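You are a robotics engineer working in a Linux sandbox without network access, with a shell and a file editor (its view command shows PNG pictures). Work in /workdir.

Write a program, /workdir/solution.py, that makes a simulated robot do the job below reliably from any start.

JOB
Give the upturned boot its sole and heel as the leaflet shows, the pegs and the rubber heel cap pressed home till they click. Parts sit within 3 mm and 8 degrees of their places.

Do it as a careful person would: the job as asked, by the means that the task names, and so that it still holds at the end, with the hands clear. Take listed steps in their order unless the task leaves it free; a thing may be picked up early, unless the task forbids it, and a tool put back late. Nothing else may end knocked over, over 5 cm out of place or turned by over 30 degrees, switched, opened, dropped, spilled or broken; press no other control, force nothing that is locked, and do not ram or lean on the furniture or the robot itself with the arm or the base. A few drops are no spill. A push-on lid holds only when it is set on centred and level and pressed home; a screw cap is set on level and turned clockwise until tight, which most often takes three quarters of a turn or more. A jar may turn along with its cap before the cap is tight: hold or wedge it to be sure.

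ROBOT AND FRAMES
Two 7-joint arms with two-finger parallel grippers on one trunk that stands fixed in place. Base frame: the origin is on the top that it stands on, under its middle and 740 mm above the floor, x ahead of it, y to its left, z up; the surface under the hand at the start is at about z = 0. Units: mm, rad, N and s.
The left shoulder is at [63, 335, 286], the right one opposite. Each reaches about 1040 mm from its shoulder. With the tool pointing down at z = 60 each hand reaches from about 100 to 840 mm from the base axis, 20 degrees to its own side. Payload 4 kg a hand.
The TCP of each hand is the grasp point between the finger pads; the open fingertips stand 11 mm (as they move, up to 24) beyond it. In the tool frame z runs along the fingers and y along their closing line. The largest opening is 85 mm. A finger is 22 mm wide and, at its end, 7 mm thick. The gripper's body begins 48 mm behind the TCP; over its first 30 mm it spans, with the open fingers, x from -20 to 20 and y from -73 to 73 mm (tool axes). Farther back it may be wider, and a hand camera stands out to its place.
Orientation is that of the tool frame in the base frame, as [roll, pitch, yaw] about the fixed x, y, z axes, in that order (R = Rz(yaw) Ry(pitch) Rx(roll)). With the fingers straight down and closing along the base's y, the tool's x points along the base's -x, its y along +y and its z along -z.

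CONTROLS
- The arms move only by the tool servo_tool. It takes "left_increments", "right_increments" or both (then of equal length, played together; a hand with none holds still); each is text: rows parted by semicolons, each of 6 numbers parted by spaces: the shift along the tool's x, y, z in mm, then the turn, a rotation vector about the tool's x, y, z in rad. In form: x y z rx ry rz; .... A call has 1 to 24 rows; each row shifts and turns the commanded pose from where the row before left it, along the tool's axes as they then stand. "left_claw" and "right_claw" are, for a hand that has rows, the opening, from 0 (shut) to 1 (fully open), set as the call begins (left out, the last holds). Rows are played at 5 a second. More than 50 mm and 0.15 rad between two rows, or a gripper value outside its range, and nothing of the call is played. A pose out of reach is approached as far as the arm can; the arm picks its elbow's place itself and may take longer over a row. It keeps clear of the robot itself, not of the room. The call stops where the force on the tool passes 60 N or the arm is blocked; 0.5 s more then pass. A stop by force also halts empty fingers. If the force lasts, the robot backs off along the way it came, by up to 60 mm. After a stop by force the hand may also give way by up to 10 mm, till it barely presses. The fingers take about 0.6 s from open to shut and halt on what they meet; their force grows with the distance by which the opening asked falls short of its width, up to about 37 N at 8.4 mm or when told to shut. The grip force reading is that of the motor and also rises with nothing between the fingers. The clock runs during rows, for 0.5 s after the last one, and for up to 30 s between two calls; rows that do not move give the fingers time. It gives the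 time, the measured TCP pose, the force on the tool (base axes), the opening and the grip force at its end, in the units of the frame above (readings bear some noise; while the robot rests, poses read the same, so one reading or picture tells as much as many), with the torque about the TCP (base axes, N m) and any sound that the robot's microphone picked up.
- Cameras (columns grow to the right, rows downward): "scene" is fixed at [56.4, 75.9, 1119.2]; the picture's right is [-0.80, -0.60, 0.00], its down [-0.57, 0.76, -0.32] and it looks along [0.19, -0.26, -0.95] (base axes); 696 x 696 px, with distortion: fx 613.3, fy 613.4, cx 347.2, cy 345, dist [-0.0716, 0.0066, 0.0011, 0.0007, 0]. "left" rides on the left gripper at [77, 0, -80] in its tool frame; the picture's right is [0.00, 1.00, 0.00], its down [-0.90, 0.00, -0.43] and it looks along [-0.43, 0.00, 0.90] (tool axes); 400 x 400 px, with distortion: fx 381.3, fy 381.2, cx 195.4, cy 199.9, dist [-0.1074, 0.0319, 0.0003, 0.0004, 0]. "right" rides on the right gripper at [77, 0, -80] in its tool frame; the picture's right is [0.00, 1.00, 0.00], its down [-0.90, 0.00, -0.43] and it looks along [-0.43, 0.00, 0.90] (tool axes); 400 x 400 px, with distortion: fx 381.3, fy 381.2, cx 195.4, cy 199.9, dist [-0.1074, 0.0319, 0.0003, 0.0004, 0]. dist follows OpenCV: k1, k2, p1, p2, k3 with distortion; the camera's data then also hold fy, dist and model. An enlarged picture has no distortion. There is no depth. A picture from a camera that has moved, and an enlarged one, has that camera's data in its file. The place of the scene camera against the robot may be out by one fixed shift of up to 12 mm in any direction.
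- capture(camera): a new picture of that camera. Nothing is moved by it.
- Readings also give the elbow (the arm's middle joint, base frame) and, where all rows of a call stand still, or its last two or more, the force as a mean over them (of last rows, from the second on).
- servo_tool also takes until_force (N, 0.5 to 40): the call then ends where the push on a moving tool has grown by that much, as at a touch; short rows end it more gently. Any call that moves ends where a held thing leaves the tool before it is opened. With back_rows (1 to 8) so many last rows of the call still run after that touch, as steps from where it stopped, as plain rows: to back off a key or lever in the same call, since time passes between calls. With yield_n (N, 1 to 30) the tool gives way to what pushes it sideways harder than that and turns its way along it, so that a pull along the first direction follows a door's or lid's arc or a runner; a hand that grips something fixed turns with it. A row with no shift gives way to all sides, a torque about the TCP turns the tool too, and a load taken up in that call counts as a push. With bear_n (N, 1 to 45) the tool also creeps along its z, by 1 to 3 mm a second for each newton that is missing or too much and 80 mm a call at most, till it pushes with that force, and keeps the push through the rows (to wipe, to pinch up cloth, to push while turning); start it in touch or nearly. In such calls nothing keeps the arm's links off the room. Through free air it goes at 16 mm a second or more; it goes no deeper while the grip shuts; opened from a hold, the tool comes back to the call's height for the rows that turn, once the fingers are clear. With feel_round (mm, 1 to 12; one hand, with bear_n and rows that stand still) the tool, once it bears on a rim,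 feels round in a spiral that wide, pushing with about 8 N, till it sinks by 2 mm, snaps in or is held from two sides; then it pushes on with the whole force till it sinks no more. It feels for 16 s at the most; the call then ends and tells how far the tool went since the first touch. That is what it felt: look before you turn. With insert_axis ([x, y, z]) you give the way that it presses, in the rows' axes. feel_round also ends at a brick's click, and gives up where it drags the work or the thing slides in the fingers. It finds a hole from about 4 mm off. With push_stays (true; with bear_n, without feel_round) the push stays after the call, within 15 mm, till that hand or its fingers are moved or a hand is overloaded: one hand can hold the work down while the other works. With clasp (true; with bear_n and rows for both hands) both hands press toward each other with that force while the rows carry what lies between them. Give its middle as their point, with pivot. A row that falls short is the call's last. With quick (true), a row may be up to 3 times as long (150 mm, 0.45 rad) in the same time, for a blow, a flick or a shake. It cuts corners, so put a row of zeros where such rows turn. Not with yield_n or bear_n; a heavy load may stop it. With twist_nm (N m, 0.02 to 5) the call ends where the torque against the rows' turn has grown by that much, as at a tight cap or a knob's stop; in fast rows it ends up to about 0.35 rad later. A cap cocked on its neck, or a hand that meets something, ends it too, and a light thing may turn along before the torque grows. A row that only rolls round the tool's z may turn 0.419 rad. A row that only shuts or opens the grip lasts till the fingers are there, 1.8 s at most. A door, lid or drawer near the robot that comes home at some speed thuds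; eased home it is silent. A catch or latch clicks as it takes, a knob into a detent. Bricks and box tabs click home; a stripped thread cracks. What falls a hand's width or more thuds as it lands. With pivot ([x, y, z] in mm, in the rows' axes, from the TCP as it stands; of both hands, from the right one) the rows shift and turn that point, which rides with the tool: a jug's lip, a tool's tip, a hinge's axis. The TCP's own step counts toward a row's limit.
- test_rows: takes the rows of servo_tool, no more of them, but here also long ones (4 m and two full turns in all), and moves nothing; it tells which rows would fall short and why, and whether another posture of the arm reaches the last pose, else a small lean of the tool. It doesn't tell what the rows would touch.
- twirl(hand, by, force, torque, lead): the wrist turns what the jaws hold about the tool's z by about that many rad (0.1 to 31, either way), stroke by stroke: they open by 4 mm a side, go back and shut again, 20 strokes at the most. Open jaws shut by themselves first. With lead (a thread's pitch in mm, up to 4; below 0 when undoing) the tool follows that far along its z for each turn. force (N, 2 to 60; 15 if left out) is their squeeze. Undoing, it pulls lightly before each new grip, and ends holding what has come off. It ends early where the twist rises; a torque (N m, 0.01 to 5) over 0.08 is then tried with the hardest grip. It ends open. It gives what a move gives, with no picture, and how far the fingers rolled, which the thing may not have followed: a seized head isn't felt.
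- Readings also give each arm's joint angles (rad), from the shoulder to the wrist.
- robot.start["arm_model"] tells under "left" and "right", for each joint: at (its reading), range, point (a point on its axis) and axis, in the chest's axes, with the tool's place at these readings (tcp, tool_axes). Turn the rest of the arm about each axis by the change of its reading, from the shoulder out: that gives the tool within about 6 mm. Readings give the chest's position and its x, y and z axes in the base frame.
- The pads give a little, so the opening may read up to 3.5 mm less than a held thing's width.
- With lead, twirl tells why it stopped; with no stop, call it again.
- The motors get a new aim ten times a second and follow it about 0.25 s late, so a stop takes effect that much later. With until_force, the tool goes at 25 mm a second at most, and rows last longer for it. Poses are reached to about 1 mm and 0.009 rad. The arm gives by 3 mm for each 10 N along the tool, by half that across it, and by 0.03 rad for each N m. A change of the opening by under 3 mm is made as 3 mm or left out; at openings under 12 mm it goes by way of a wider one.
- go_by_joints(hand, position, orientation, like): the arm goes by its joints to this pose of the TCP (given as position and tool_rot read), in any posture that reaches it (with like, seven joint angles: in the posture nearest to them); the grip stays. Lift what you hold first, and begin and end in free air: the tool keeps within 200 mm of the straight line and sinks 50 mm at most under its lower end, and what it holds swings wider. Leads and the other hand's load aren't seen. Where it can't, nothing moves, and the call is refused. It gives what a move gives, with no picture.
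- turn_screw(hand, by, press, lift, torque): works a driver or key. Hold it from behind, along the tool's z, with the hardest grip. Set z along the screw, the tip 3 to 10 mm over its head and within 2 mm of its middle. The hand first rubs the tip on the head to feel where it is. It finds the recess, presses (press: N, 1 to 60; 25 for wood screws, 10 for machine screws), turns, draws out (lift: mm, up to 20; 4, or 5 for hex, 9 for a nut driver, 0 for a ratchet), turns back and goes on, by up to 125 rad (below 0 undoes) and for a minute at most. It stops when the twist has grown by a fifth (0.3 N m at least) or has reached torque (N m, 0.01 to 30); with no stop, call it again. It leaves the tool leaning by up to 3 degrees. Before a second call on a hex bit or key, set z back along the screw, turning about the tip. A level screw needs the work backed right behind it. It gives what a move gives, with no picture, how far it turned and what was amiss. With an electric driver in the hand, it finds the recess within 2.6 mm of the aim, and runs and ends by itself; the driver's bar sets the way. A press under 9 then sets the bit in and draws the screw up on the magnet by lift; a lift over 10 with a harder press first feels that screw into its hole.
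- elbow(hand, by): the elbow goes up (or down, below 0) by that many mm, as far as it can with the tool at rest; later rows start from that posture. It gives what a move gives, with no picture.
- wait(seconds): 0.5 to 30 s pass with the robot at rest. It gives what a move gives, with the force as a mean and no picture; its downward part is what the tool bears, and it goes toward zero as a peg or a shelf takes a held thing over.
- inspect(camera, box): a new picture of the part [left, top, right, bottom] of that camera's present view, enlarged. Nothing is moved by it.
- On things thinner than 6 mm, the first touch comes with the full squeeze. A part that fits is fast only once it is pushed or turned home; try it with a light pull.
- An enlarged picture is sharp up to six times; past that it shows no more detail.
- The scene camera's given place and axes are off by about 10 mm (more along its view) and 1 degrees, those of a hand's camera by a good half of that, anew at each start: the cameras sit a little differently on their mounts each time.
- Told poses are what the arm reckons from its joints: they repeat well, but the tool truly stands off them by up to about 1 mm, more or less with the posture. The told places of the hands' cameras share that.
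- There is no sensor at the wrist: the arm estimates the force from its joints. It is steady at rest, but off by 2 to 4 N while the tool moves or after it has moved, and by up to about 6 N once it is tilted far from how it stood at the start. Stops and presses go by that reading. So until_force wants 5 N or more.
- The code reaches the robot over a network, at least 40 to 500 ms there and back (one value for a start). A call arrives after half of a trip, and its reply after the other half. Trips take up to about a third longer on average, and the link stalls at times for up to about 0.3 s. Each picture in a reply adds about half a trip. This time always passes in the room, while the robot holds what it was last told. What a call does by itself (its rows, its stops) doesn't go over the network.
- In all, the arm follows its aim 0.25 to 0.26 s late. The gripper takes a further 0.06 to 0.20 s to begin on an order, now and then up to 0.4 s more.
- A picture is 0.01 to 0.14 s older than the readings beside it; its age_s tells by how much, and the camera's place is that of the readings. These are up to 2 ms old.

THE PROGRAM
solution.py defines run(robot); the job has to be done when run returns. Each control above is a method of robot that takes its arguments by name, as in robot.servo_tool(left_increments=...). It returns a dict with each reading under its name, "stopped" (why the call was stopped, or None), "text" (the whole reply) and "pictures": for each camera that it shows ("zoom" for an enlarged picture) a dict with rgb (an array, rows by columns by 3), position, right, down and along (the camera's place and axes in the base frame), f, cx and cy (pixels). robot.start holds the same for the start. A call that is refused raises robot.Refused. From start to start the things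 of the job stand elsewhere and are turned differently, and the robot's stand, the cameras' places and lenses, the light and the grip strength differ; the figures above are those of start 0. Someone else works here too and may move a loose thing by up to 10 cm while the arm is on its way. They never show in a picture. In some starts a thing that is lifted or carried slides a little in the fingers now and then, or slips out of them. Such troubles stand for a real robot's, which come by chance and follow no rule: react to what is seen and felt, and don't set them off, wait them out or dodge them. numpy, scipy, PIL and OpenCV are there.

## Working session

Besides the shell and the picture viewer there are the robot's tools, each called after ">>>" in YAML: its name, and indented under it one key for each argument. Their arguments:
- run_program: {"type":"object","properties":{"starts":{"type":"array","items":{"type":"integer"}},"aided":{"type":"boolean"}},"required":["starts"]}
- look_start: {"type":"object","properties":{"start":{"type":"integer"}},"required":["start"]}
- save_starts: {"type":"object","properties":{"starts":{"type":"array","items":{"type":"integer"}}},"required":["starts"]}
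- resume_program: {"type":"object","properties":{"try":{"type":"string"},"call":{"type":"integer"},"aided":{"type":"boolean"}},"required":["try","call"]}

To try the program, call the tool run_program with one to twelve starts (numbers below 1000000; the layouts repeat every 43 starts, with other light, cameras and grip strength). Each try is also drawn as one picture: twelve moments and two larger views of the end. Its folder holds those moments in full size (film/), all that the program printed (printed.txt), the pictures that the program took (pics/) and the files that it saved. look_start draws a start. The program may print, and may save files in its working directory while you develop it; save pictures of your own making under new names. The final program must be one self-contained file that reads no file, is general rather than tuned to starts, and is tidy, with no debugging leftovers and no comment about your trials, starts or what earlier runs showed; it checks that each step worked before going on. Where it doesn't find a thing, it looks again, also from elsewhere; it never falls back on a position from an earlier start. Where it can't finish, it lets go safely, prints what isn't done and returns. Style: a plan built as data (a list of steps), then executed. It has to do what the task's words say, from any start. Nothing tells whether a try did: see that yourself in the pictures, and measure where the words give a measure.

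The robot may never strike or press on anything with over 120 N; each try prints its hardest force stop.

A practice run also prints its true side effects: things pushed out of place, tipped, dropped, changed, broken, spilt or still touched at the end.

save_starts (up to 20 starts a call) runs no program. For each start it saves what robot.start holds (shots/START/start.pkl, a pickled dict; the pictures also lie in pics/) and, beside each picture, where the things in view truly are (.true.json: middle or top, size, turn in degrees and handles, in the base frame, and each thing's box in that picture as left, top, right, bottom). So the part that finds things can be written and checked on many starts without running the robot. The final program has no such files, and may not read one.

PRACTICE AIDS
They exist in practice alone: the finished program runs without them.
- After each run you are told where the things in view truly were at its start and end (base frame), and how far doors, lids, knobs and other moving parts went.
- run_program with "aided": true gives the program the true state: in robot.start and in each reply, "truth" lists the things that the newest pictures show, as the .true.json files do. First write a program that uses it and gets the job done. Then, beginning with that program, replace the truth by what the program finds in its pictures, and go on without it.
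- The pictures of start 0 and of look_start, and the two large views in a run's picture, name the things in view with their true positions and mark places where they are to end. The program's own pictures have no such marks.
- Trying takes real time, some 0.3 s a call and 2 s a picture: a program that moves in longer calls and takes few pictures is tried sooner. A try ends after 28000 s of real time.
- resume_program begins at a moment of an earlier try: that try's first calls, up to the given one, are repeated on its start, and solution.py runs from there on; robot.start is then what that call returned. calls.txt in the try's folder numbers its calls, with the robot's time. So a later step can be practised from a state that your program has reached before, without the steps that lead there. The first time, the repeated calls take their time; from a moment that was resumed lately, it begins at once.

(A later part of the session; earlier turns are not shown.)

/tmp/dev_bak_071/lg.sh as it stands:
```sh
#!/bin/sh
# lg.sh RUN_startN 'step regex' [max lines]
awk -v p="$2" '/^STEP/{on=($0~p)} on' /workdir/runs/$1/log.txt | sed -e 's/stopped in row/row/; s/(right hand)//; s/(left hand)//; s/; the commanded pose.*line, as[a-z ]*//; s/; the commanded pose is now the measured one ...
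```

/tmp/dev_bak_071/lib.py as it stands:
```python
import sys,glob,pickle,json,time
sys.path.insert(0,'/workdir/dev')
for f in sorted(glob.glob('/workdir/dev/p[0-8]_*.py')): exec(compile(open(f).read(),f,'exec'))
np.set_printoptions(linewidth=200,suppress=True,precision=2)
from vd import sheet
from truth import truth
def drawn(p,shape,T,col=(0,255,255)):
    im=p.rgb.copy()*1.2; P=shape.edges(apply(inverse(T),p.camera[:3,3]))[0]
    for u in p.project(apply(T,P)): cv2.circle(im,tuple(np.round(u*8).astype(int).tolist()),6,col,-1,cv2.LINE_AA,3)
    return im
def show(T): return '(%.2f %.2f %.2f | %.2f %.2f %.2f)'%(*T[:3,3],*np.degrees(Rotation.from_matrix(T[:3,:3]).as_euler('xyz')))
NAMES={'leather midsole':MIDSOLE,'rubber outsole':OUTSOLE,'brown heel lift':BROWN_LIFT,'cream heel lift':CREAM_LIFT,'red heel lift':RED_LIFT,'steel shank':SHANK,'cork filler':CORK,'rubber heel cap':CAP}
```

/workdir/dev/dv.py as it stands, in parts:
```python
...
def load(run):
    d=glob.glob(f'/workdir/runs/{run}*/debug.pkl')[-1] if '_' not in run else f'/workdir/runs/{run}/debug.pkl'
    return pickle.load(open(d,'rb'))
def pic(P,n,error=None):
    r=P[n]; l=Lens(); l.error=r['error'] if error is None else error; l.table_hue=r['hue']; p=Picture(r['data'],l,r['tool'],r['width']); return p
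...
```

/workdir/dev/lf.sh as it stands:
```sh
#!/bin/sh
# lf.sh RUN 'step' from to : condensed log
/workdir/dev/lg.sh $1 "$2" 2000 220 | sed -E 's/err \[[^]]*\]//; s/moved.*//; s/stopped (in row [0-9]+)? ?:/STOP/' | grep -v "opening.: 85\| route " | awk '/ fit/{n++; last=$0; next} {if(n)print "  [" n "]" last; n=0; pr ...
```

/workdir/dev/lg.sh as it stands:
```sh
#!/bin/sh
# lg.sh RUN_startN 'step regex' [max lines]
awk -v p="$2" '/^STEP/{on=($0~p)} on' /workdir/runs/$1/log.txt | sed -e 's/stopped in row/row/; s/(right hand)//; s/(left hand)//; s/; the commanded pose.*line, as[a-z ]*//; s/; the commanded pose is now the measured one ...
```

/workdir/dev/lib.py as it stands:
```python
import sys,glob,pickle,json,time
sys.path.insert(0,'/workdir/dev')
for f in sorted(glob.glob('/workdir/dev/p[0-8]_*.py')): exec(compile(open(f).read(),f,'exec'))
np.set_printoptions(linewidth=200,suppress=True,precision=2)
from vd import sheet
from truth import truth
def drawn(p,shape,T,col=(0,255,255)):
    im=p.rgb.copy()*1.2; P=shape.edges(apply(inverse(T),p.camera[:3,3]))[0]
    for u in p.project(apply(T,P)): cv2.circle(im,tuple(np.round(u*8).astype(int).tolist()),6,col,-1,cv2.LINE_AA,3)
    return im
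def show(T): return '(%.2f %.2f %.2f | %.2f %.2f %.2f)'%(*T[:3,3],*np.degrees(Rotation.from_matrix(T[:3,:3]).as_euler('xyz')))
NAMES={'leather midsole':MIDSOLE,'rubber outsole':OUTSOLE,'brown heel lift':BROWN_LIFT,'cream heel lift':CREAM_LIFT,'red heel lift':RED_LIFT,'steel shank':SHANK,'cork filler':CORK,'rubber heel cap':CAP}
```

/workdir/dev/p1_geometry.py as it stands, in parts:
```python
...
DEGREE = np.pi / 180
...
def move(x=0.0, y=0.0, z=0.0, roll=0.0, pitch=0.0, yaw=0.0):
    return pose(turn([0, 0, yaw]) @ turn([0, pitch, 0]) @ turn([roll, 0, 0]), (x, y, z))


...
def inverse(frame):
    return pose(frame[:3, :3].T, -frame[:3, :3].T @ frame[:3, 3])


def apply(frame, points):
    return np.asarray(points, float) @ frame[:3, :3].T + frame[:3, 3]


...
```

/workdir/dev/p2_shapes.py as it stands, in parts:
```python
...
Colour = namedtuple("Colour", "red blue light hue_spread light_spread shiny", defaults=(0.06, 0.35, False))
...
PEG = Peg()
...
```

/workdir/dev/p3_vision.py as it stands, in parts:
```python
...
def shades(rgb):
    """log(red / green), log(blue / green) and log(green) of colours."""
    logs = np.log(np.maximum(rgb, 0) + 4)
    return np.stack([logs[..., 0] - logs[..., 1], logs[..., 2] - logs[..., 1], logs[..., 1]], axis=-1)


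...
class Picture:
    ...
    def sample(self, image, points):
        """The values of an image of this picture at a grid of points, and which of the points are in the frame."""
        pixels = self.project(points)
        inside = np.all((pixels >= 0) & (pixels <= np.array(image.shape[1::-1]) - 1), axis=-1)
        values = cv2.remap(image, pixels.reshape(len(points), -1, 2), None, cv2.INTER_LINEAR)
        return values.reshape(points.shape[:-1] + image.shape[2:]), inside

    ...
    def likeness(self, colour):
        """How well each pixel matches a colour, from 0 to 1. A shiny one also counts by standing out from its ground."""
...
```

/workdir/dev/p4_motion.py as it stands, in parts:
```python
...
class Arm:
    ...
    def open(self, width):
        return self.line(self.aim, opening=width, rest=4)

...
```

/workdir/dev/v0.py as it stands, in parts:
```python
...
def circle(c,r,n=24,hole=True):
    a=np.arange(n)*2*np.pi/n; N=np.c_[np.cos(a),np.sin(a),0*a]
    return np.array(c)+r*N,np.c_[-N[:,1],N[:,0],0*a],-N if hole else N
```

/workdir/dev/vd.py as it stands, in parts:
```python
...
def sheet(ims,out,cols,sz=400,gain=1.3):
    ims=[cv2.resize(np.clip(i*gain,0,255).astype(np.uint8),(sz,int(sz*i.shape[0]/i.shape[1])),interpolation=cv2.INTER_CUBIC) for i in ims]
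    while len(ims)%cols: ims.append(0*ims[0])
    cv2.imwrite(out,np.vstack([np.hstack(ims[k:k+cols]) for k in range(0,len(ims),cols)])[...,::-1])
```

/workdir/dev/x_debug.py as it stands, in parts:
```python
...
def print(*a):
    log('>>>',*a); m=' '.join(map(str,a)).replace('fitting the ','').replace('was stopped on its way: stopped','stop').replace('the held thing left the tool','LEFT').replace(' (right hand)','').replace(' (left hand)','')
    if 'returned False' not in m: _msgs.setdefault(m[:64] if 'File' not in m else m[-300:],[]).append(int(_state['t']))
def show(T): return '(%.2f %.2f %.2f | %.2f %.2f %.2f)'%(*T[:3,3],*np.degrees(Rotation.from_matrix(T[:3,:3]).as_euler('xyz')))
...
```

```bash
cd /workdir; grep -n "quick" -B1 -A1 runs/096_start205/log.txt | cut -c1-170 | head -30; for r in runs/09[3-6]*; do echo $r $(grep -c "quick" $r/log.txt) $(grep -c "peg.*: press" $r/log.txt) $(grep quick $r/log.txt | head -1 | cut -c1-100); done
```

```text
53->>> peg 1: probe [-1.4  0. ]
54:  l line t166 #58 [ 69.9  80.1 163.9] err [ 1.08  0.05 -4.12  0.13  0.17 -0.1 ] w5.7/22 F[ 2.  2. 13.] {'quick': 1.0}  
55:  l line t167 #59 [ 69.8  81.4 159.9] err [ 1.82  0.66 -7.42  0.13  0.29 -0.1 ] w5.7/22 F[ 3.  2. 21.] {'quick': 1.0}  
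56-  l line t169 #60 [ 70.   77.2 167.3] err [-1.7  -1.34 -0.02  0.37 -0.34 -0.1 ] w5.7/23 F[2. 4. 4.]   
--
107-  depth 2.7
108:  l line t243 #99 [ 71.6  80.3 164.1] err [ 1.26  1.23 -4.25 -0.33  0.52 -0.  ] w5.7/22 F[-0. -0. 10.] {'quick': 1.0}  
109:  l line t244 #100 [ 71.5  81.6 160.1] err [ 2.65  1.89 -7.14 -0.33  0.52 -0.  ] w5.7/23 F[-2. -2. 18.] {'quick': 1.0}  
110-  l line t246 #101 [ 71.7  77.3 167.3] err [-0.8   0.03  0.   -0.04 -0.22 -0.01] w5.7/22 F[-2.  3.  2.]   
--
158-  depth 3.2
159:  l line t310 #134 [ 88.   97.2 165.1] err [ 0.24  3.16 -6.92 -0.49 -0.02  0.04] w6.0/22 F[-0. -2. 12.] {'quick': 1.0}  
160:  l line t311 #135 [ 87.9  98.5 161.1] err [  1.08   4.6  -10.81  -0.72   0.1    0.04] w6.0/22 F[ 1.  0. 26.] {'quick': 1.0}  
161-  l line t314 #136 [ 88.4  94.3 171.9] err [-0.09  0.38 -0.7  -0.03 -0.13  0.04] w6.0/22 F[-0.  1.  3.]   
--
441-  depth 2.2
442:  l line t647 #303 [111.5  91.2 165.7] err [-2.5   0.49 -2.42 -0.16 -0.2   0.05] w6.0/23 F[-1. -2. 10.] {'quick': 1.0}  
443:  l line t648 #304 [111.3  92.5 161.7] err [-3.66  1.29 -4.67 -0.22 -0.37  0.21] w6.0/23 F[-1. -3. 17.] {'quick': 1.0}  
444-  l line t650 #305 [112.2  88.3 167.6] err [-0.27 -0.43 -0.73  0.1   0.15  0.01] w6.0/23 F[0. 0. 2.]   
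--
506-  depth 3.2
507:  l line t756 #361 [110.4  97.3 155.6] err [ 5.88 -2.37 -1.12  0.65  0.78  0.33] w6.0/23 F[ 1. -9. 17.] {'quick': 1.0}  
508:  l line t756 #362 [110.1  98.6 151.6] err [ 6.78 -3.75 -1.24  0.75  0.1   0.89] w6.0/23 F[ -1. -12.  19.] {'quick': 1.0}  heard: snap
509-  l line t758 #363 [111.   94.4 158.5] err [ 0.45 -0.1   0.84  0.23 -0.25  0.13] w6.0/22 F[-4. -3.  1.]   
runs/093_start150 0 0
runs/094_start150 0 0
runs/095_start155 3 0 r line t159 #63 [253.9 101.4 166.5] err [ 0.67 -0.4 -6.72 0.17 0.81 0.2 ] w6.0/29 F[ 1. 0. 13
runs/095_start165 3 0 r line t167 #63 [303.9 101. 166.1] err [ 1.13 0.26 -6.78 0.16 0.5 0.13] w6.0/28 F[ 2. 1. 11
runs/095_start166 3 0 r line t173 #71 [303.8 99.6 164.5] err [ 3.43 -0.54 -8.63 0.17 0.9 0. ] w5.7/35 F[-0. 3. 14
runs/095_start167 3 0 r line t188 #66 [302.8 101.3 163.9] err [ 2.5 -0.05 -7.7 0.07 0.7 -0.28] w5.6/32 F[ 3. 0. 13
runs/095_start168 3 0 r line t152 #60 [304. 201.9 163.5] err [ 2.2 -0.4 -8.07 0.13 0.43 -0.16] w6.0/42 F[ 2. -2. 11
runs/095_start169 3 1 r line t165 #63 [303.8 201.7 163.7] err [ 2.41 -0.27 -8.38 0.01 0.83 -0.1 ] w5.5/32 F[-1. 2. 13
runs/095_start170 3 0 r line t159 #63 [305.3 -94.8 165.5] err [-1.8 0.08 -8.47 0.24 0.3 0.12] w5.4/36 F[ 4. 3. 17
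runs/095_start171 3 1 r line t187 #65 [304. 51.5 166. ] err [ 0.9 -0.07 -7.58 -0.07 0.42 0.22] w5.5/28 F[ 2. 0. 14
runs/095_start173 3 0 r line t175 #64 [254.3 151.5 165.7] err [ 3.94 0.21 -6.92 -0.29 0.46 -0.3 ] w6.1/29 F[-2. 1. 12
runs/095_start175 3 0 l line t186 #69 [252.9 56.7 164.1] err [ 2.64 -0.18 -7.25 0.22 0.57 0.08] w5.5/29 F[ 1. -2. 13
runs/095_start178 3 0 r line t169 #66 [303. 52.5 163.5] err [ 2.43 0.26 -7.76 0.02 0.39 -0. ] w6.1/33 F[-0. -2. 13
runs/095_start179 4 9 r line t159 #52 [ 71.1 75.2 165.7] err [ 2.68 2.22 -6.52 -0.5 0.45 0.01] w6.1/20 F[-3. 3. 14
runs/096_start172 2 2 l line t256 #109 [328.2 -93.6 164.3] err [ 2.45 0.71 -7.93 -0.4 0.6 -0.01] w6.1/42 F[-2. -1. 1
runs/096_start174 4 1 r line t161 #63 [303.5 -98.5 165.2] err [ 1.26 -0.13 -7.83 0. 0.55 0.01] w5.6/22 F[ 0. 0. 13
runs/096_start176 3 0 r line t180 #63 [304.7 100.9 164.5] err [ 2.34 -0.94 -7.25 0.06 0.36 -0.32] w6.1/40 F[-2. -2. 14
runs/096_start177 3 0 l line t174 #67 [303.7 -92.6 166.2] err [ 1.06 0.25 -6.82 -0.05 0.48 0.16] w6.1/28 F[-1. -0. 11
runs/096_start180 3 0 r line t158 #65 [303.4 51.8 166.1] err [ 1.13 -0.22 -7.2 0.01 0.62 0.05] w5.6/38 F[-0. 1. 15
runs/096_start181 3 0 r line t148 #60 [303.7 202.1 164.5] err [ 2.32 0.27 -7.17 0.04 0.62 -0.25] w5.7/34 F[ 1. -1. 9
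runs/096_start182 3 0 r line t157 #61 [253.9 150.7 164. ] err [ 3.12 0.24 -4.57 -0.11 0.6 -0.1 ] w5.6/18 F[1. 2. 7.]
runs/096_start183 3 0 r line t169 #63 [253.6 101.3 165.6] err [ 0.78 -0.36 -7.81 -0.04 0.44 -0.05] w5.5/35 F[-0. -0. 15
runs/096_start184 3 0 r line t199 #73 [304. 101.8 164.8] err [ 2.5 -0.47 -7.9 0.08 0.38 -0.06] w5.7/36 F[ 0. -1. 14
runs/096_start185 3 0 r line t171 #63 [254.3 52. 166.8] err [-0.57 -0.24 -7.33 -0.03 0.43 -0.07] w5.5/26 F[ 0. 1. 14
runs/096_start186 3 1 l line t201 #69 [254. 57. 164.2] err [ 2.85 0.2 -6.05 -0.12 0.7 0.07] w6.1/28 F[ 0. -3. 16
runs/096_start205 10 10 l line t166 #58 [ 69.9 80.1 163.9] err [ 1.08 0.05 -4.12 0.13 0.17 -0.1 ] w5.7/22 F[ 2. 2. 13
```

```bash
cd /workdir; cat dev/dv2.py dev/off.py dev/ed.py; ls runs | tail -60 | tr '\n' ' '; du -sh runs; df -h /workdir | tail -1; nproc
```

```text
from dv import *
# dv2.py run:fit run:pN ...  (brightened)
ims=[]; cache={}
for a in sys.argv[1:]:
    run,k=a.split(':'); P,F=cache.setdefault(run,None) or load(run); cache[run]=(P,F)
    if k[0]=='p': im=pic(P,int(k[1:])).rgb*1.2
    else:
        name,n,g,gd,f,e=F[int(k)][:6]; p=pic(P,n[-1],e[-1]); p.rgb=255*(p.rgb/255)**0.6; im=drawn(p,globals()[name or 'OUTSOLE'],f[0])
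    im=np.ascontiguousarray(im); cv2.putText(im,a[4:],(3,16),0,0.5,(255,0,0),1); ims.append(im)
sheet(ims,'/workdir/pics/a.png',min(4,len(ims)),380,1)
from dv import *
class Fake:
    class Refused(Exception): pass
    def __init__(s,start): s.start=start
def bench_at(run,name):
    states,start=pickle.load(open(f'/workdir/runs/{run}/states.pkl','rb')); st=states[name]
    b=Bench(Fake(start)); vars(b.room).update(st['room']); b.boots=st['boots']; b.active=b.arms[st['active']]; b.unseen=st['unseen']
    for n,a in b.arms.items():
        a.aim=a.tool=st['arms'][n]['aim']; vars(a.lens).update(st['arms'][n]['lens']); s=a.linkage.solve(a.aim); a.angles=a.angles if s is None else s
    return b
def put(a,tool,width=None):
    a.aim=a.tool=tool; a.angles=a.linkage.solve(tool); a.width=width or a.width
def sub(f,a,b):
    import glob
    f=glob.glob(f'/workdir/dev/{f}*.py')[0]
    s=open(f).read(); assert s.count(a)==1,(f,a,s.count(a)); open(f,'w').write(s.replace(a,b))
081_start136 082_start130 083_start141 083_start142 083_start143 083_start144 083_start145 083_start146 083_start147 083_start148 083_start149 083_start150 083_start151 083_start152 084_start146 085_start146 086_start146 087_start146 088_start146 089_start153 089_start154 089_start155 089_start156 089_start157 089_start158 089_start159 089_start160 089_start161 089_start162 089_start163 089_start164 090_start156 091_start143 092_start154 093_start150 094_start150 095_start155 095_start165 095_start166 095_start167 095_start168 095_start169 095_start170 095_start171 095_start173 095_start175 095_start178 095_start179 096_start172 096_start174 096_start176 096_start177 096_start180 096_start181 096_start182 096_start183 096_start184 096_start185 096_start186 096_start205 19G	runs
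/dev/vda        252G   21G   61G  26% /
2
```

```bash
cd /workdir/dev; python3 dv2.py 096_start205:p21 096_start205:p22 096_start205:p23 096_start205:p29 096_start205:p35 096_start205:p36 096_start205:p37 096_start205:p38; cat dv.py
```

```text
from lib import *
def load(run):
    d=glob.glob(f'/workdir/runs/{run}*/debug.pkl')[-1] if '_' not in run else f'/workdir/runs/{run}/debug.pkl'
    return pickle.load(open(d,'rb'))
def pic(P,n,error=None):
    r=P[n]; l=Lens(); l.error=r['error'] if error is None else error; l.table_hue=r['hue']; p=Picture(r['data'],l,r['tool'],r['width']); return p
if __name__=='__main__':
    P,F=load(sys.argv[1]); ims=[]
    for a in sys.argv[2:]:
        if a[0]=='p': im=pic(P,int(a[1:])).rgb*1.2
        else:
            k=0 if a[-1]=='a' else -1; name,n,g,gd,f,e=F[int(a.rstrip('a'))][:6]; im=drawn(pic(P,n[k],e[k]),globals()[name],f[0])
        im=np.ascontiguousarray(im); cv2.putText(im,a,(3,16),0,0.6,(255,0,0),2); ims.append(im)
    sheet(ims,'/workdir/pics/a.png',min(4,len(ims)),380,1)
```

View /workdir/pics/a.png

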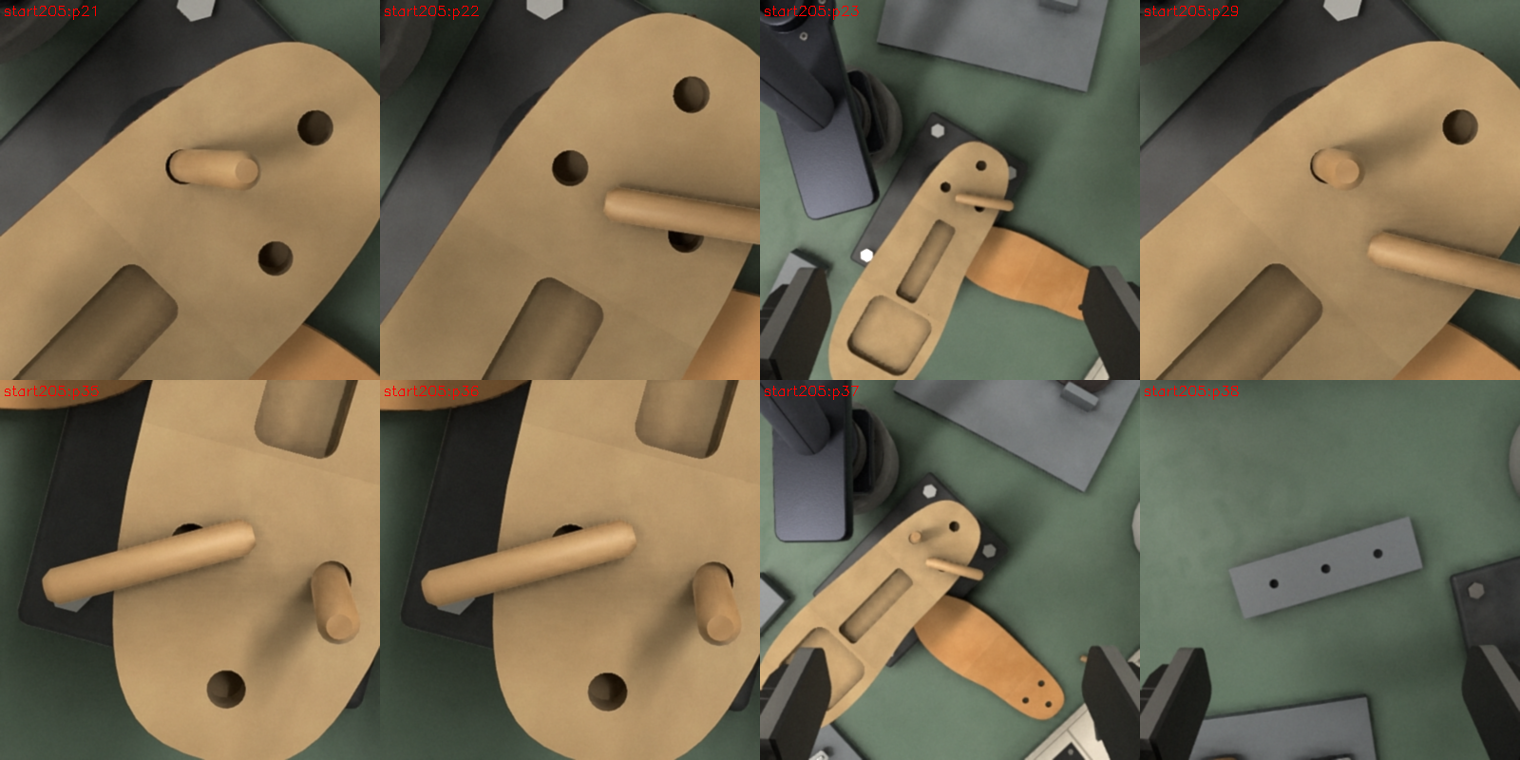

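```bash
cd /workdir/dev; cat lib.py | head -30; cat > /tmp/c1.py <<'E'
from off import *
import glob,os
for run in sorted(glob.glob('/workdir/runs/09[56]_*'))[::2]+['/workdir/runs/096_start205']:
    run=os.path.basename(run)
    P,F=load(run); st,_=pickle.load(open(f'/workdir/runs/{run}/states.pkl','rb'))
    boot=list(st.values())[0]['room']['boot']
    out=[]
    for name,n,g,gd,f,e,*_ in F:
        if name=='PEG' and f[0][2,3]>150 and f[2]>0.8:
            p=pic(P,n[-1],e[-1])
            pts=apply(f[0],PEG.inner[1:12])
            s,ins=p.sample(p.shades,pts[:,None]); 
            bp=apply(boot,[(10,0,0),(12,8,0),(12,-8,0),(30,0,0),(32,6,0),(32,-6,0),(5,10,0),(5,-10,0)])
            b,bi=p.sample(p.shades,bp[:,None])
            if bi.sum()>2:
                out.append(np.r_[np.median(s[ins],0)-np.median(b[bi],0), np.median(b[bi],0)[:2]-p.lens.table_hue])
    print(run,*np.round(out[:2],2))
P,F=load('096_start205')
for n,(a,b) in {22:((250,212),(150,250)),35:((160,195),(250,100)),23:((225,213),(205,195))}.items():
    p=pic(P,n); k=len(p.rgb)/380
    print(n,p.shades[int(a[1]*k),int(a[0]*k)]-np.r_[p.lens.table_hue,0],p.shades[int(b[1]*k),int(b[0]*k)]-np.r_[p.lens.table_hue,0])
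E
PYTHONPATH=. python3 /tmp/c1.py
```

```text
import sys,glob,pickle,json,time
sys.path.insert(0,'/workdir/dev')
for f in sorted(glob.glob('/workdir/dev/p[0-8]_*.py')): exec(compile(open(f).read(),f,'exec'))
np.set_printoptions(linewidth=200,suppress=True,precision=2)
from vd import sheet
from truth import truth
def drawn(p,shape,T,col=(0,255,255)):
    im=p.rgb.copy()*1.2; P=shape.edges(apply(inverse(T),p.camera[:3,3]))[0]
    for u in p.project(apply(T,P)): cv2.circle(im,tuple(np.round(u*8).astype(int).tolist()),6,col,-1,cv2.LINE_AA,3)
    return im
def show(T): return '(%.2f %.2f %.2f | %.2f %.2f %.2f)'%(*T[:3,3],*np.degrees(Rotation.from_matrix(T[:3,:3]).as_euler('xyz')))
NAMES={'leather midsole':MIDSOLE,'rubber outsole':OUTSOLE,'brown heel lift':BROWN_LIFT,'cream heel lift':CREAM_LIFT,'red heel lift':RED_LIFT,'steel shank':SHANK,'cork filler':CORK,'rubber heel cap':CAP}Traceback (most recent call last):
  File "/tmp/c1.py", line 1, in <module>
    from off import *
  File "/workdir/dev/off.py", line 1, in <module>
    from dv import *
  File "/workdir/dev/dv.py", line 1, in <module>
    from lib import *
  File "/workdir/dev/lib.py", line 3, in <module>
    for f in sorted(glob.glob('/workdir/dev/p[0-8]_*.py')): exec(compile(open(f).read(),f,'exec'))
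                                                            ~~~~^^^^^^^^^^^^^^^^^^^^^^^^^^^^^^^^^^
  File "/workdir/dev/p1_geometry.py", line 9, in <module>
    import cv2
ModuleNotFoundError: No module named 'cv2'
```

```bash
cd /workdir/dev; PYTHONPATH=.:$PYTHONPATH python3 /tmp/c1.py
```

```text
095_start155 [ 0.06 -0.1  -0.44  0.33 -0.17] [ 0.07 -0.13 -0.56  0.34 -0.16]
095_start166 [ 0.04 -0.08 -0.51  0.33 -0.17] [ 0.03 -0.08 -0.43  0.33 -0.18]
095_start168 [ 0.04 -0.09 -0.62  0.33 -0.17] [ 0.03 -0.1  -0.44  0.33 -0.18]
095_start170 [ 0.07 -0.13 -0.61  0.33 -0.17] [ 0.03 -0.08 -0.33  0.33 -0.18]
095_start173 [ 0.04 -0.06 -0.4   0.33 -0.17] [ 0.02 -0.06 -0.41  0.33 -0.17]
095_start178 [ 0.04 -0.08 -0.67  0.33 -0.16] [ 0.08 -0.17 -0.46  0.3  -0.1 ]
096_start172 [ 0.08 -0.11 -0.49  0.33 -0.18] [ 0.05 -0.1  -0.23  0.32 -0.15]
096_start176 [ 0.04 -0.1  -0.51  0.33 -0.16] [ 0.04 -0.08 -0.26  0.33 -0.18]
096_start180 [ 0.04 -0.09 -0.43  0.33 -0.17] [ 0.07 -0.11 -0.62  0.33 -0.18]
096_start182 [ 0.02 -0.06 -0.53  0.34 -0.17] [ 0.04 -0.07 -0.43  0.33 -0.17]
096_start184 [ 0.02 -0.06 -0.48  0.34 -0.17] [ 0.04 -0.1  -0.26  0.34 -0.17]
096_start186 [ 0.1  -0.16 -0.77  0.33 -0.16] [ 0.05 -0.12 -0.62  0.34 -0.17]
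096_start205 [ 0.07 -0.08 -0.31  0.33 -0.16] [ 0.08 -0.11 -0.36  0.33 -0.17]
22 [ 0.35 -0.15  4.92] [ 0.33 -0.16  4.7 ]
35 [ 0.38 -0.23  4.57] [ 0.33 -0.16  4.92]
23 [ 0.33 -0.16  4.69] [ 0.37 -0.21  4.63]
```

```bash
cd /workdir/dev; cat > /tmp/c2.py <<'E'
from off import *
ims=[]
for run,ns in (('096_start205',(23,37,22,35)),):
    P,F=load(run)
    for n in ns:
        p=pic(P,n); d=p.shades[...,:2]-p.lens.table_hue
        ims.append(np.dstack([np.clip((d[...,0]-d[...,1]-0.45)/0.25,0,1)*255]*3))
    for n in ns:
        p=pic(P,n); ims.append(np.dstack([p.likeness(Colour(0.385,-0.235,0.15,0.035,0.6))*255]*3))
sheet([np.ascontiguousarray(np.float32(i)) for i in ims],'/workdir/pics/a.png',4,380,1)
E
PYTHONPATH=.:$PYTHONPATH python3 /tmp/c2.py
```

```text
(no output)
```

View /workdir/pics/a.png

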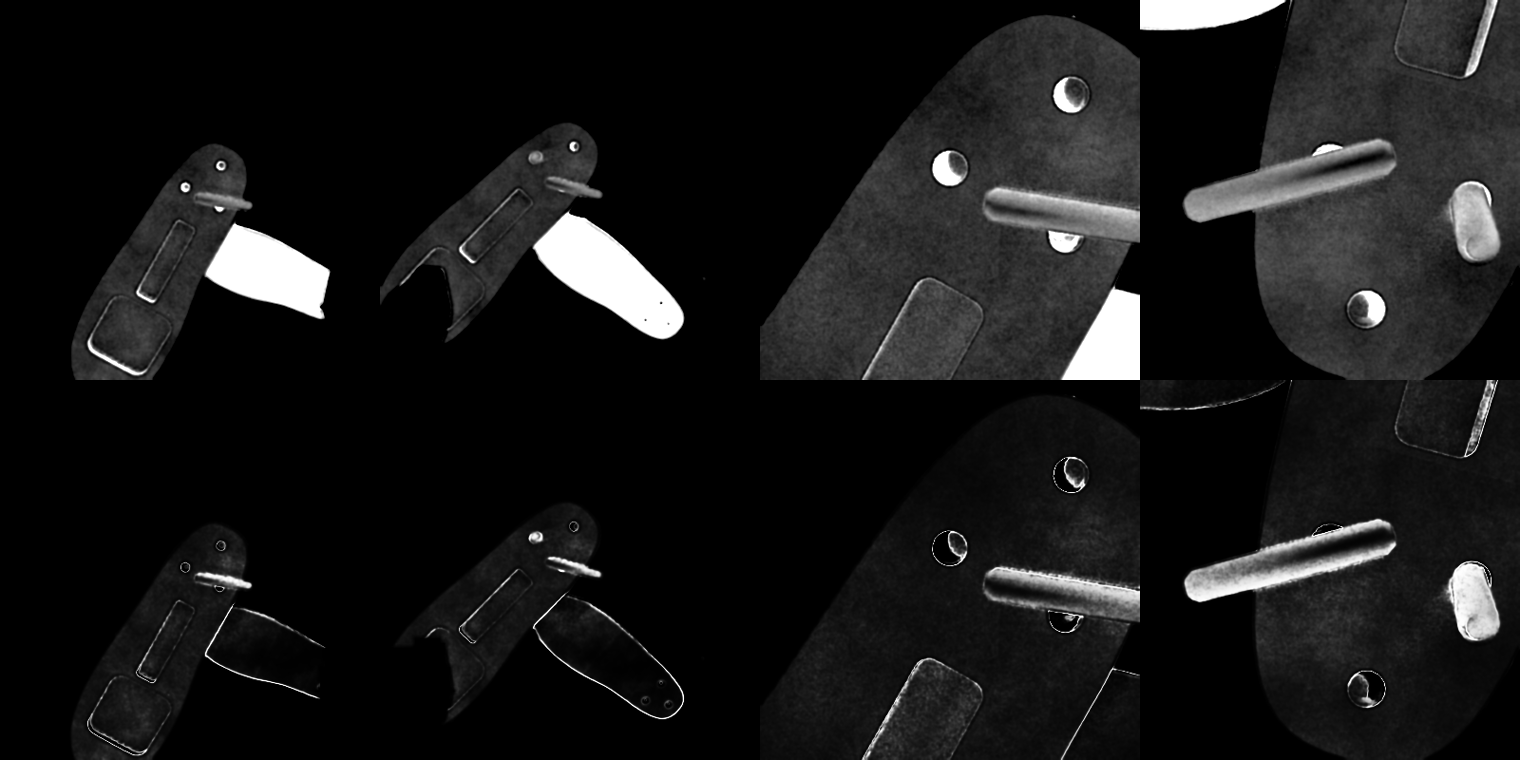

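```bash
cd /workdir; dev/lf.sh 096_start205 'peg' 150 260 | grep -v "u20\|^ . line.* $" | cut -c1-110; ls runs/096_start205; python3 - <<'E'
import pickle,sys
sys.path.insert(0,'/workdir/dev')
from off import *
st,_=pickle.load(open('/workdir/runs/096_start205/states.pkl','rb'))
for k,s in st.items():
    f,r,l=s['room']['leaflet']; print(k,show(f),r,l)
E
python3 -c "
import json,glob
for f in glob.glob('/workdir/shots/33/pics/*scene*true*'):
    d=json.load(open(f)); 
    for t in (d if isinstance(d,list) else d.get('things',d)):
        if 'leaf' in str(t): print(t)
"
```

```text
 r reach t425 #190 [102.6 71. 211.9] w85.2/0 F[ 2. 0. -1.] 
 [14] fit105 PEG p[45] (88.57 96.17 135.15 | 7.22 0.99 -44.84) sup 0.75 
 r reach t428 #192 [ 88.8 94.2 238.9] w85.2/0 F[ 2. 0. -1.] 
 r reach t450 #205 [ 150.1 -174.2 310. ] w0.0/19 F[1. 1. 0.] 
 l reach t451 #206 [223.7 267.7 106.9] w85.2/0 F[-0. -1. -1.] 
 [2] fit107 PEG p[47] (196.59 235.11 -0.18 | 179.16 89.55 -112.83) sup 0.97 
 grip right (-21.64 -0.00 5.31 | 0.00 80.00 0.00) pitch -10 cost 0.0 side 1 cpu 1.9
 r reach t450 #208 [195.6 233.2 70.5] w0.0/19 F[1. 1. 0.] 
 r reach t450 #208 [195.6 233.2 70.5] w0.0/19 F[1. 1. 0.] 
 r reach t450 #208 [195.6 233.2 70.5] w0.0/19 F[1. 1. 0.] 
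 r reach t450 #208 [195.6 233.2 70.5] w0.0/19 F[1. 1. 0.] 
 r reach t450 #208 [195.6 233.2 70.5] w0.0/19 F[1. 1. 0.] 
>>> peg 2: the right arm has no free way
>>> peg 2: press
 r reach t471 #209 [102.7 71.1 211.8] w0.0/20 F[ 1. 1. -1.] 
 [14] fit121 PEG p[48] (88.68 96.45 135.12 | 7.69 1.52 -44.79) sup 0.80 
 r reach t476 #212 [ 88.8 94.2 238.9] w84.9/0 F[0. 1. 0.] 
 r reach t496 #225 [ 150.1 -174.2 310. ] w0.0/18 F[-1. 1. -1.] 
 l reach t498 #226 [229.5 255.1 107. ] w85.2/0 F[-1. 1. -1.] 
 [2] fit123 PEG p[50] (196.32 235.26 0.38 | 179.51 89.27 -112.46) sup 0.96 
 grip right (-22.38 0.00 5.10 | 0.00 -70.00 180.00) pitch 20 cost 0.0 side 1 cpu 3.1
 r reach t496 #228 [192.6 226.5 69.3] w0.0/18 F[-1. 1. -1.] 
 r reach t496 #228 [192.6 226.5 69.3] w0.0/18 F[-1. 1. -1.] 
 r reach t496 #228 [192.6 226.5 69.3] w0.0/18 F[-1. 1. -1.] 
 r reach t496 #228 [192.6 226.5 69.3] w0.0/18 F[-1. 1. -1.] 
 r reach t496 #228 [192.6 226.5 69.3] w0.0/18 F[-1. 1. -1.] 
>>> peg 2: the right arm has no free way
>>> peg 2: press
 r reach t514 #229 [102.4 71.1 211.7] w0.0/18 F[ 1. 0. -1.] 
 [14] fit137 PEG p[51] (88.63 96.33 135.19 | 7.69 1.51 -44.79) sup 0.75 
 r reach t519 #232 [ 88.8 94.2 238.9] w84.9/0 F[ 1. 0. -0.] 
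 r reach t540 #245 [ 150.1 -174.2 310. ] w0.0/18 F[ 2. 0. -0.] 
 l reach t541 #246 [229.2 254.4 105.8] w85.2/0 F[-0. 1. -0.] 
 [2] fit139 PEG p[53] (196.35 235.29 0.00 | 179.35 89.52 -112.60) sup 0.96 
 grip left (-22.20 -2.23 13.74 | 18.40 -56.63 164.39) pitch 32 cost 7.0 side 1 cpu 1.6
 r reach t545 #249 [ 406.5 -130.1 400. ] w0.0/18 F[-0. 1. -1.] 
 l reach t564 #251 [198.5 224.4 67.2] w85.2/0 F[1. 1. 2.] 
 [1] fit140 PEG p[53, 54] (196.33 235.41 1.16 | 179.82 88.26 -112.23) sup 0.97 
 [1] fit141 PEG p[55] (201.15 232.74 46.77 | -172.11 87.83 -93.69) sup 1.00 
>>> peg 2: set_down
 l reach t576 #259 [160. 240. 88.] w6.0/22 F[1. 2. 0.] 
>>> peg 2: attempt returned False
>>> peg 2: press
 l reach t588 #264 [ 80.4 80.3 207.1] w14.7/0 F[ 1. 2. -1.] 
 [14] fit155 PEG p[56] (90.00 97.45 135.82 | 10.32 4.99 -44.26) sup 0.37 
 l reach t592 #267 [ 89. 94.5 238.5] w84.9/0 F[-2. -0. -3.] 
 l reach t612 #280 [157. 212.9 114.5] w0.0/20 F[-0. 0. 1.] 
 [2] fit157 PEG p[58] (162.02 224.99 0.22 | -0.12 89.27 108.96) sup 1.00 
 grip left (-20.68 0.00 -4.37 | 0.00 -45.00 180.00) pitch 45 cost 0.0 side 1 cpu 1.0
 l reach t617 #284 [174.1 190.3 65.6] w84.9/0 F[-1. 2. 2.] 
 [1] fit158 PEG p[58, 59] (161.57 225.57 1.56 | -0.42 89.61 108.64) sup 0.90 
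calls.txt
debug.pkl
film
film.png
log.txt
noroute0.pkl
noroute1.pkl
noroute2.pkl
noroute3.pkl
pics
printed.txt
solution.py
states.pkl
peg 1 (227.99 258.83 0.00 | 0.00 0.00 44.63) -171.42689424625385 169.34370772524403
peg 2 (228.37 260.01 0.00 | 0.00 0.00 44.13) -171.69386056112026 169.2716624849005
peg 3 (228.37 260.01 0.00 | 0.00 0.00 44.13) -171.69386056112026 169.2716624849005
{'name': 'leaflet', 'centre': [263.0, 358.0, 133.0], 'size': [420.0, 193.0, 265.0], 'yaw': -44.0, 'tilt': 0, 'foot_top_z': [0.0, 265.0], 'box': [81, 154, 334, 342]}
```

```bash
cd /workdir/dev; cat > /tmp/c3.py <<'E'
from off import *
import glob,os,json
im=np.zeros((900,900,3),np.float32)
st,_=pickle.load(open('/workdir/runs/096_start205/states.pkl','rb'))
r=st['peg 1']['room']
def px(p): return (int(450-p[1]*0.6),int(600-p[0]*0.6))
for p in r['table']: cv2.circle(im,px(p),1,(0,160,0),-1)
for p in r['paper_edge']: cv2.circle(im,px(p),1,(255,255,255),-1)
f,a,b=r['leaflet']
cv2.polylines(im,[np.int32([px(p) for p in apply(f,[(0,a,0),(0,b,0),(193,b,0),(193,a,0)])])],1,(255,0,0),1)
cv2.polylines(im,[np.int32([px(p) for p in apply(move(263,358,0,yaw=-44*DEGREE),[(-210,-96,0),(210,-96,0),(210,96,0),(-210,96,0)])])],1,(0,200,255),1)
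sheet([im],'/workdir/pics/a.png',1,800,1)
for run in sorted(glob.glob('/workdir/runs/0[89]*')):
    try: st,_=pickle.load(open(run+'/states.pkl','rb'))
    except: continue
    if not st: continue
    s=int(run.split('start')[1])%43
    t=[t for f in glob.glob(f'/workdir/shots/{s}/pics/*scene*true*') for t in json.load(open(f)) if t['name']=='leaflet']
    f,a,b=list(st.values())[0]['room']['leaflet']
    if t:
        c=apply(inverse(f),t[0]['centre'])
        if c[1]-210<a-12 or c[1]+210>b+12 or abs(c[0]-96)>20: print(os.path.basename(run),s,'depth %.0f'%(c[0]-96),'right %.0f left %.0f'%(c[1]-210-a,b-c[1]-210))
E
PYTHONPATH=.:$PYTHONPATH python3 /tmp/c3.py
```

```text
Traceback (most recent call last):
  File "/tmp/c3.py", line 18, in <module>
    t=[t for f in glob.glob(f'/workdir/shots/{s}/pics/*scene*true*') for t in json.load(open(f)) if t['name']=='leaflet']
                                                                                                    ~^^^^^^^^
TypeError: string indices must be integers, not 'str'
```

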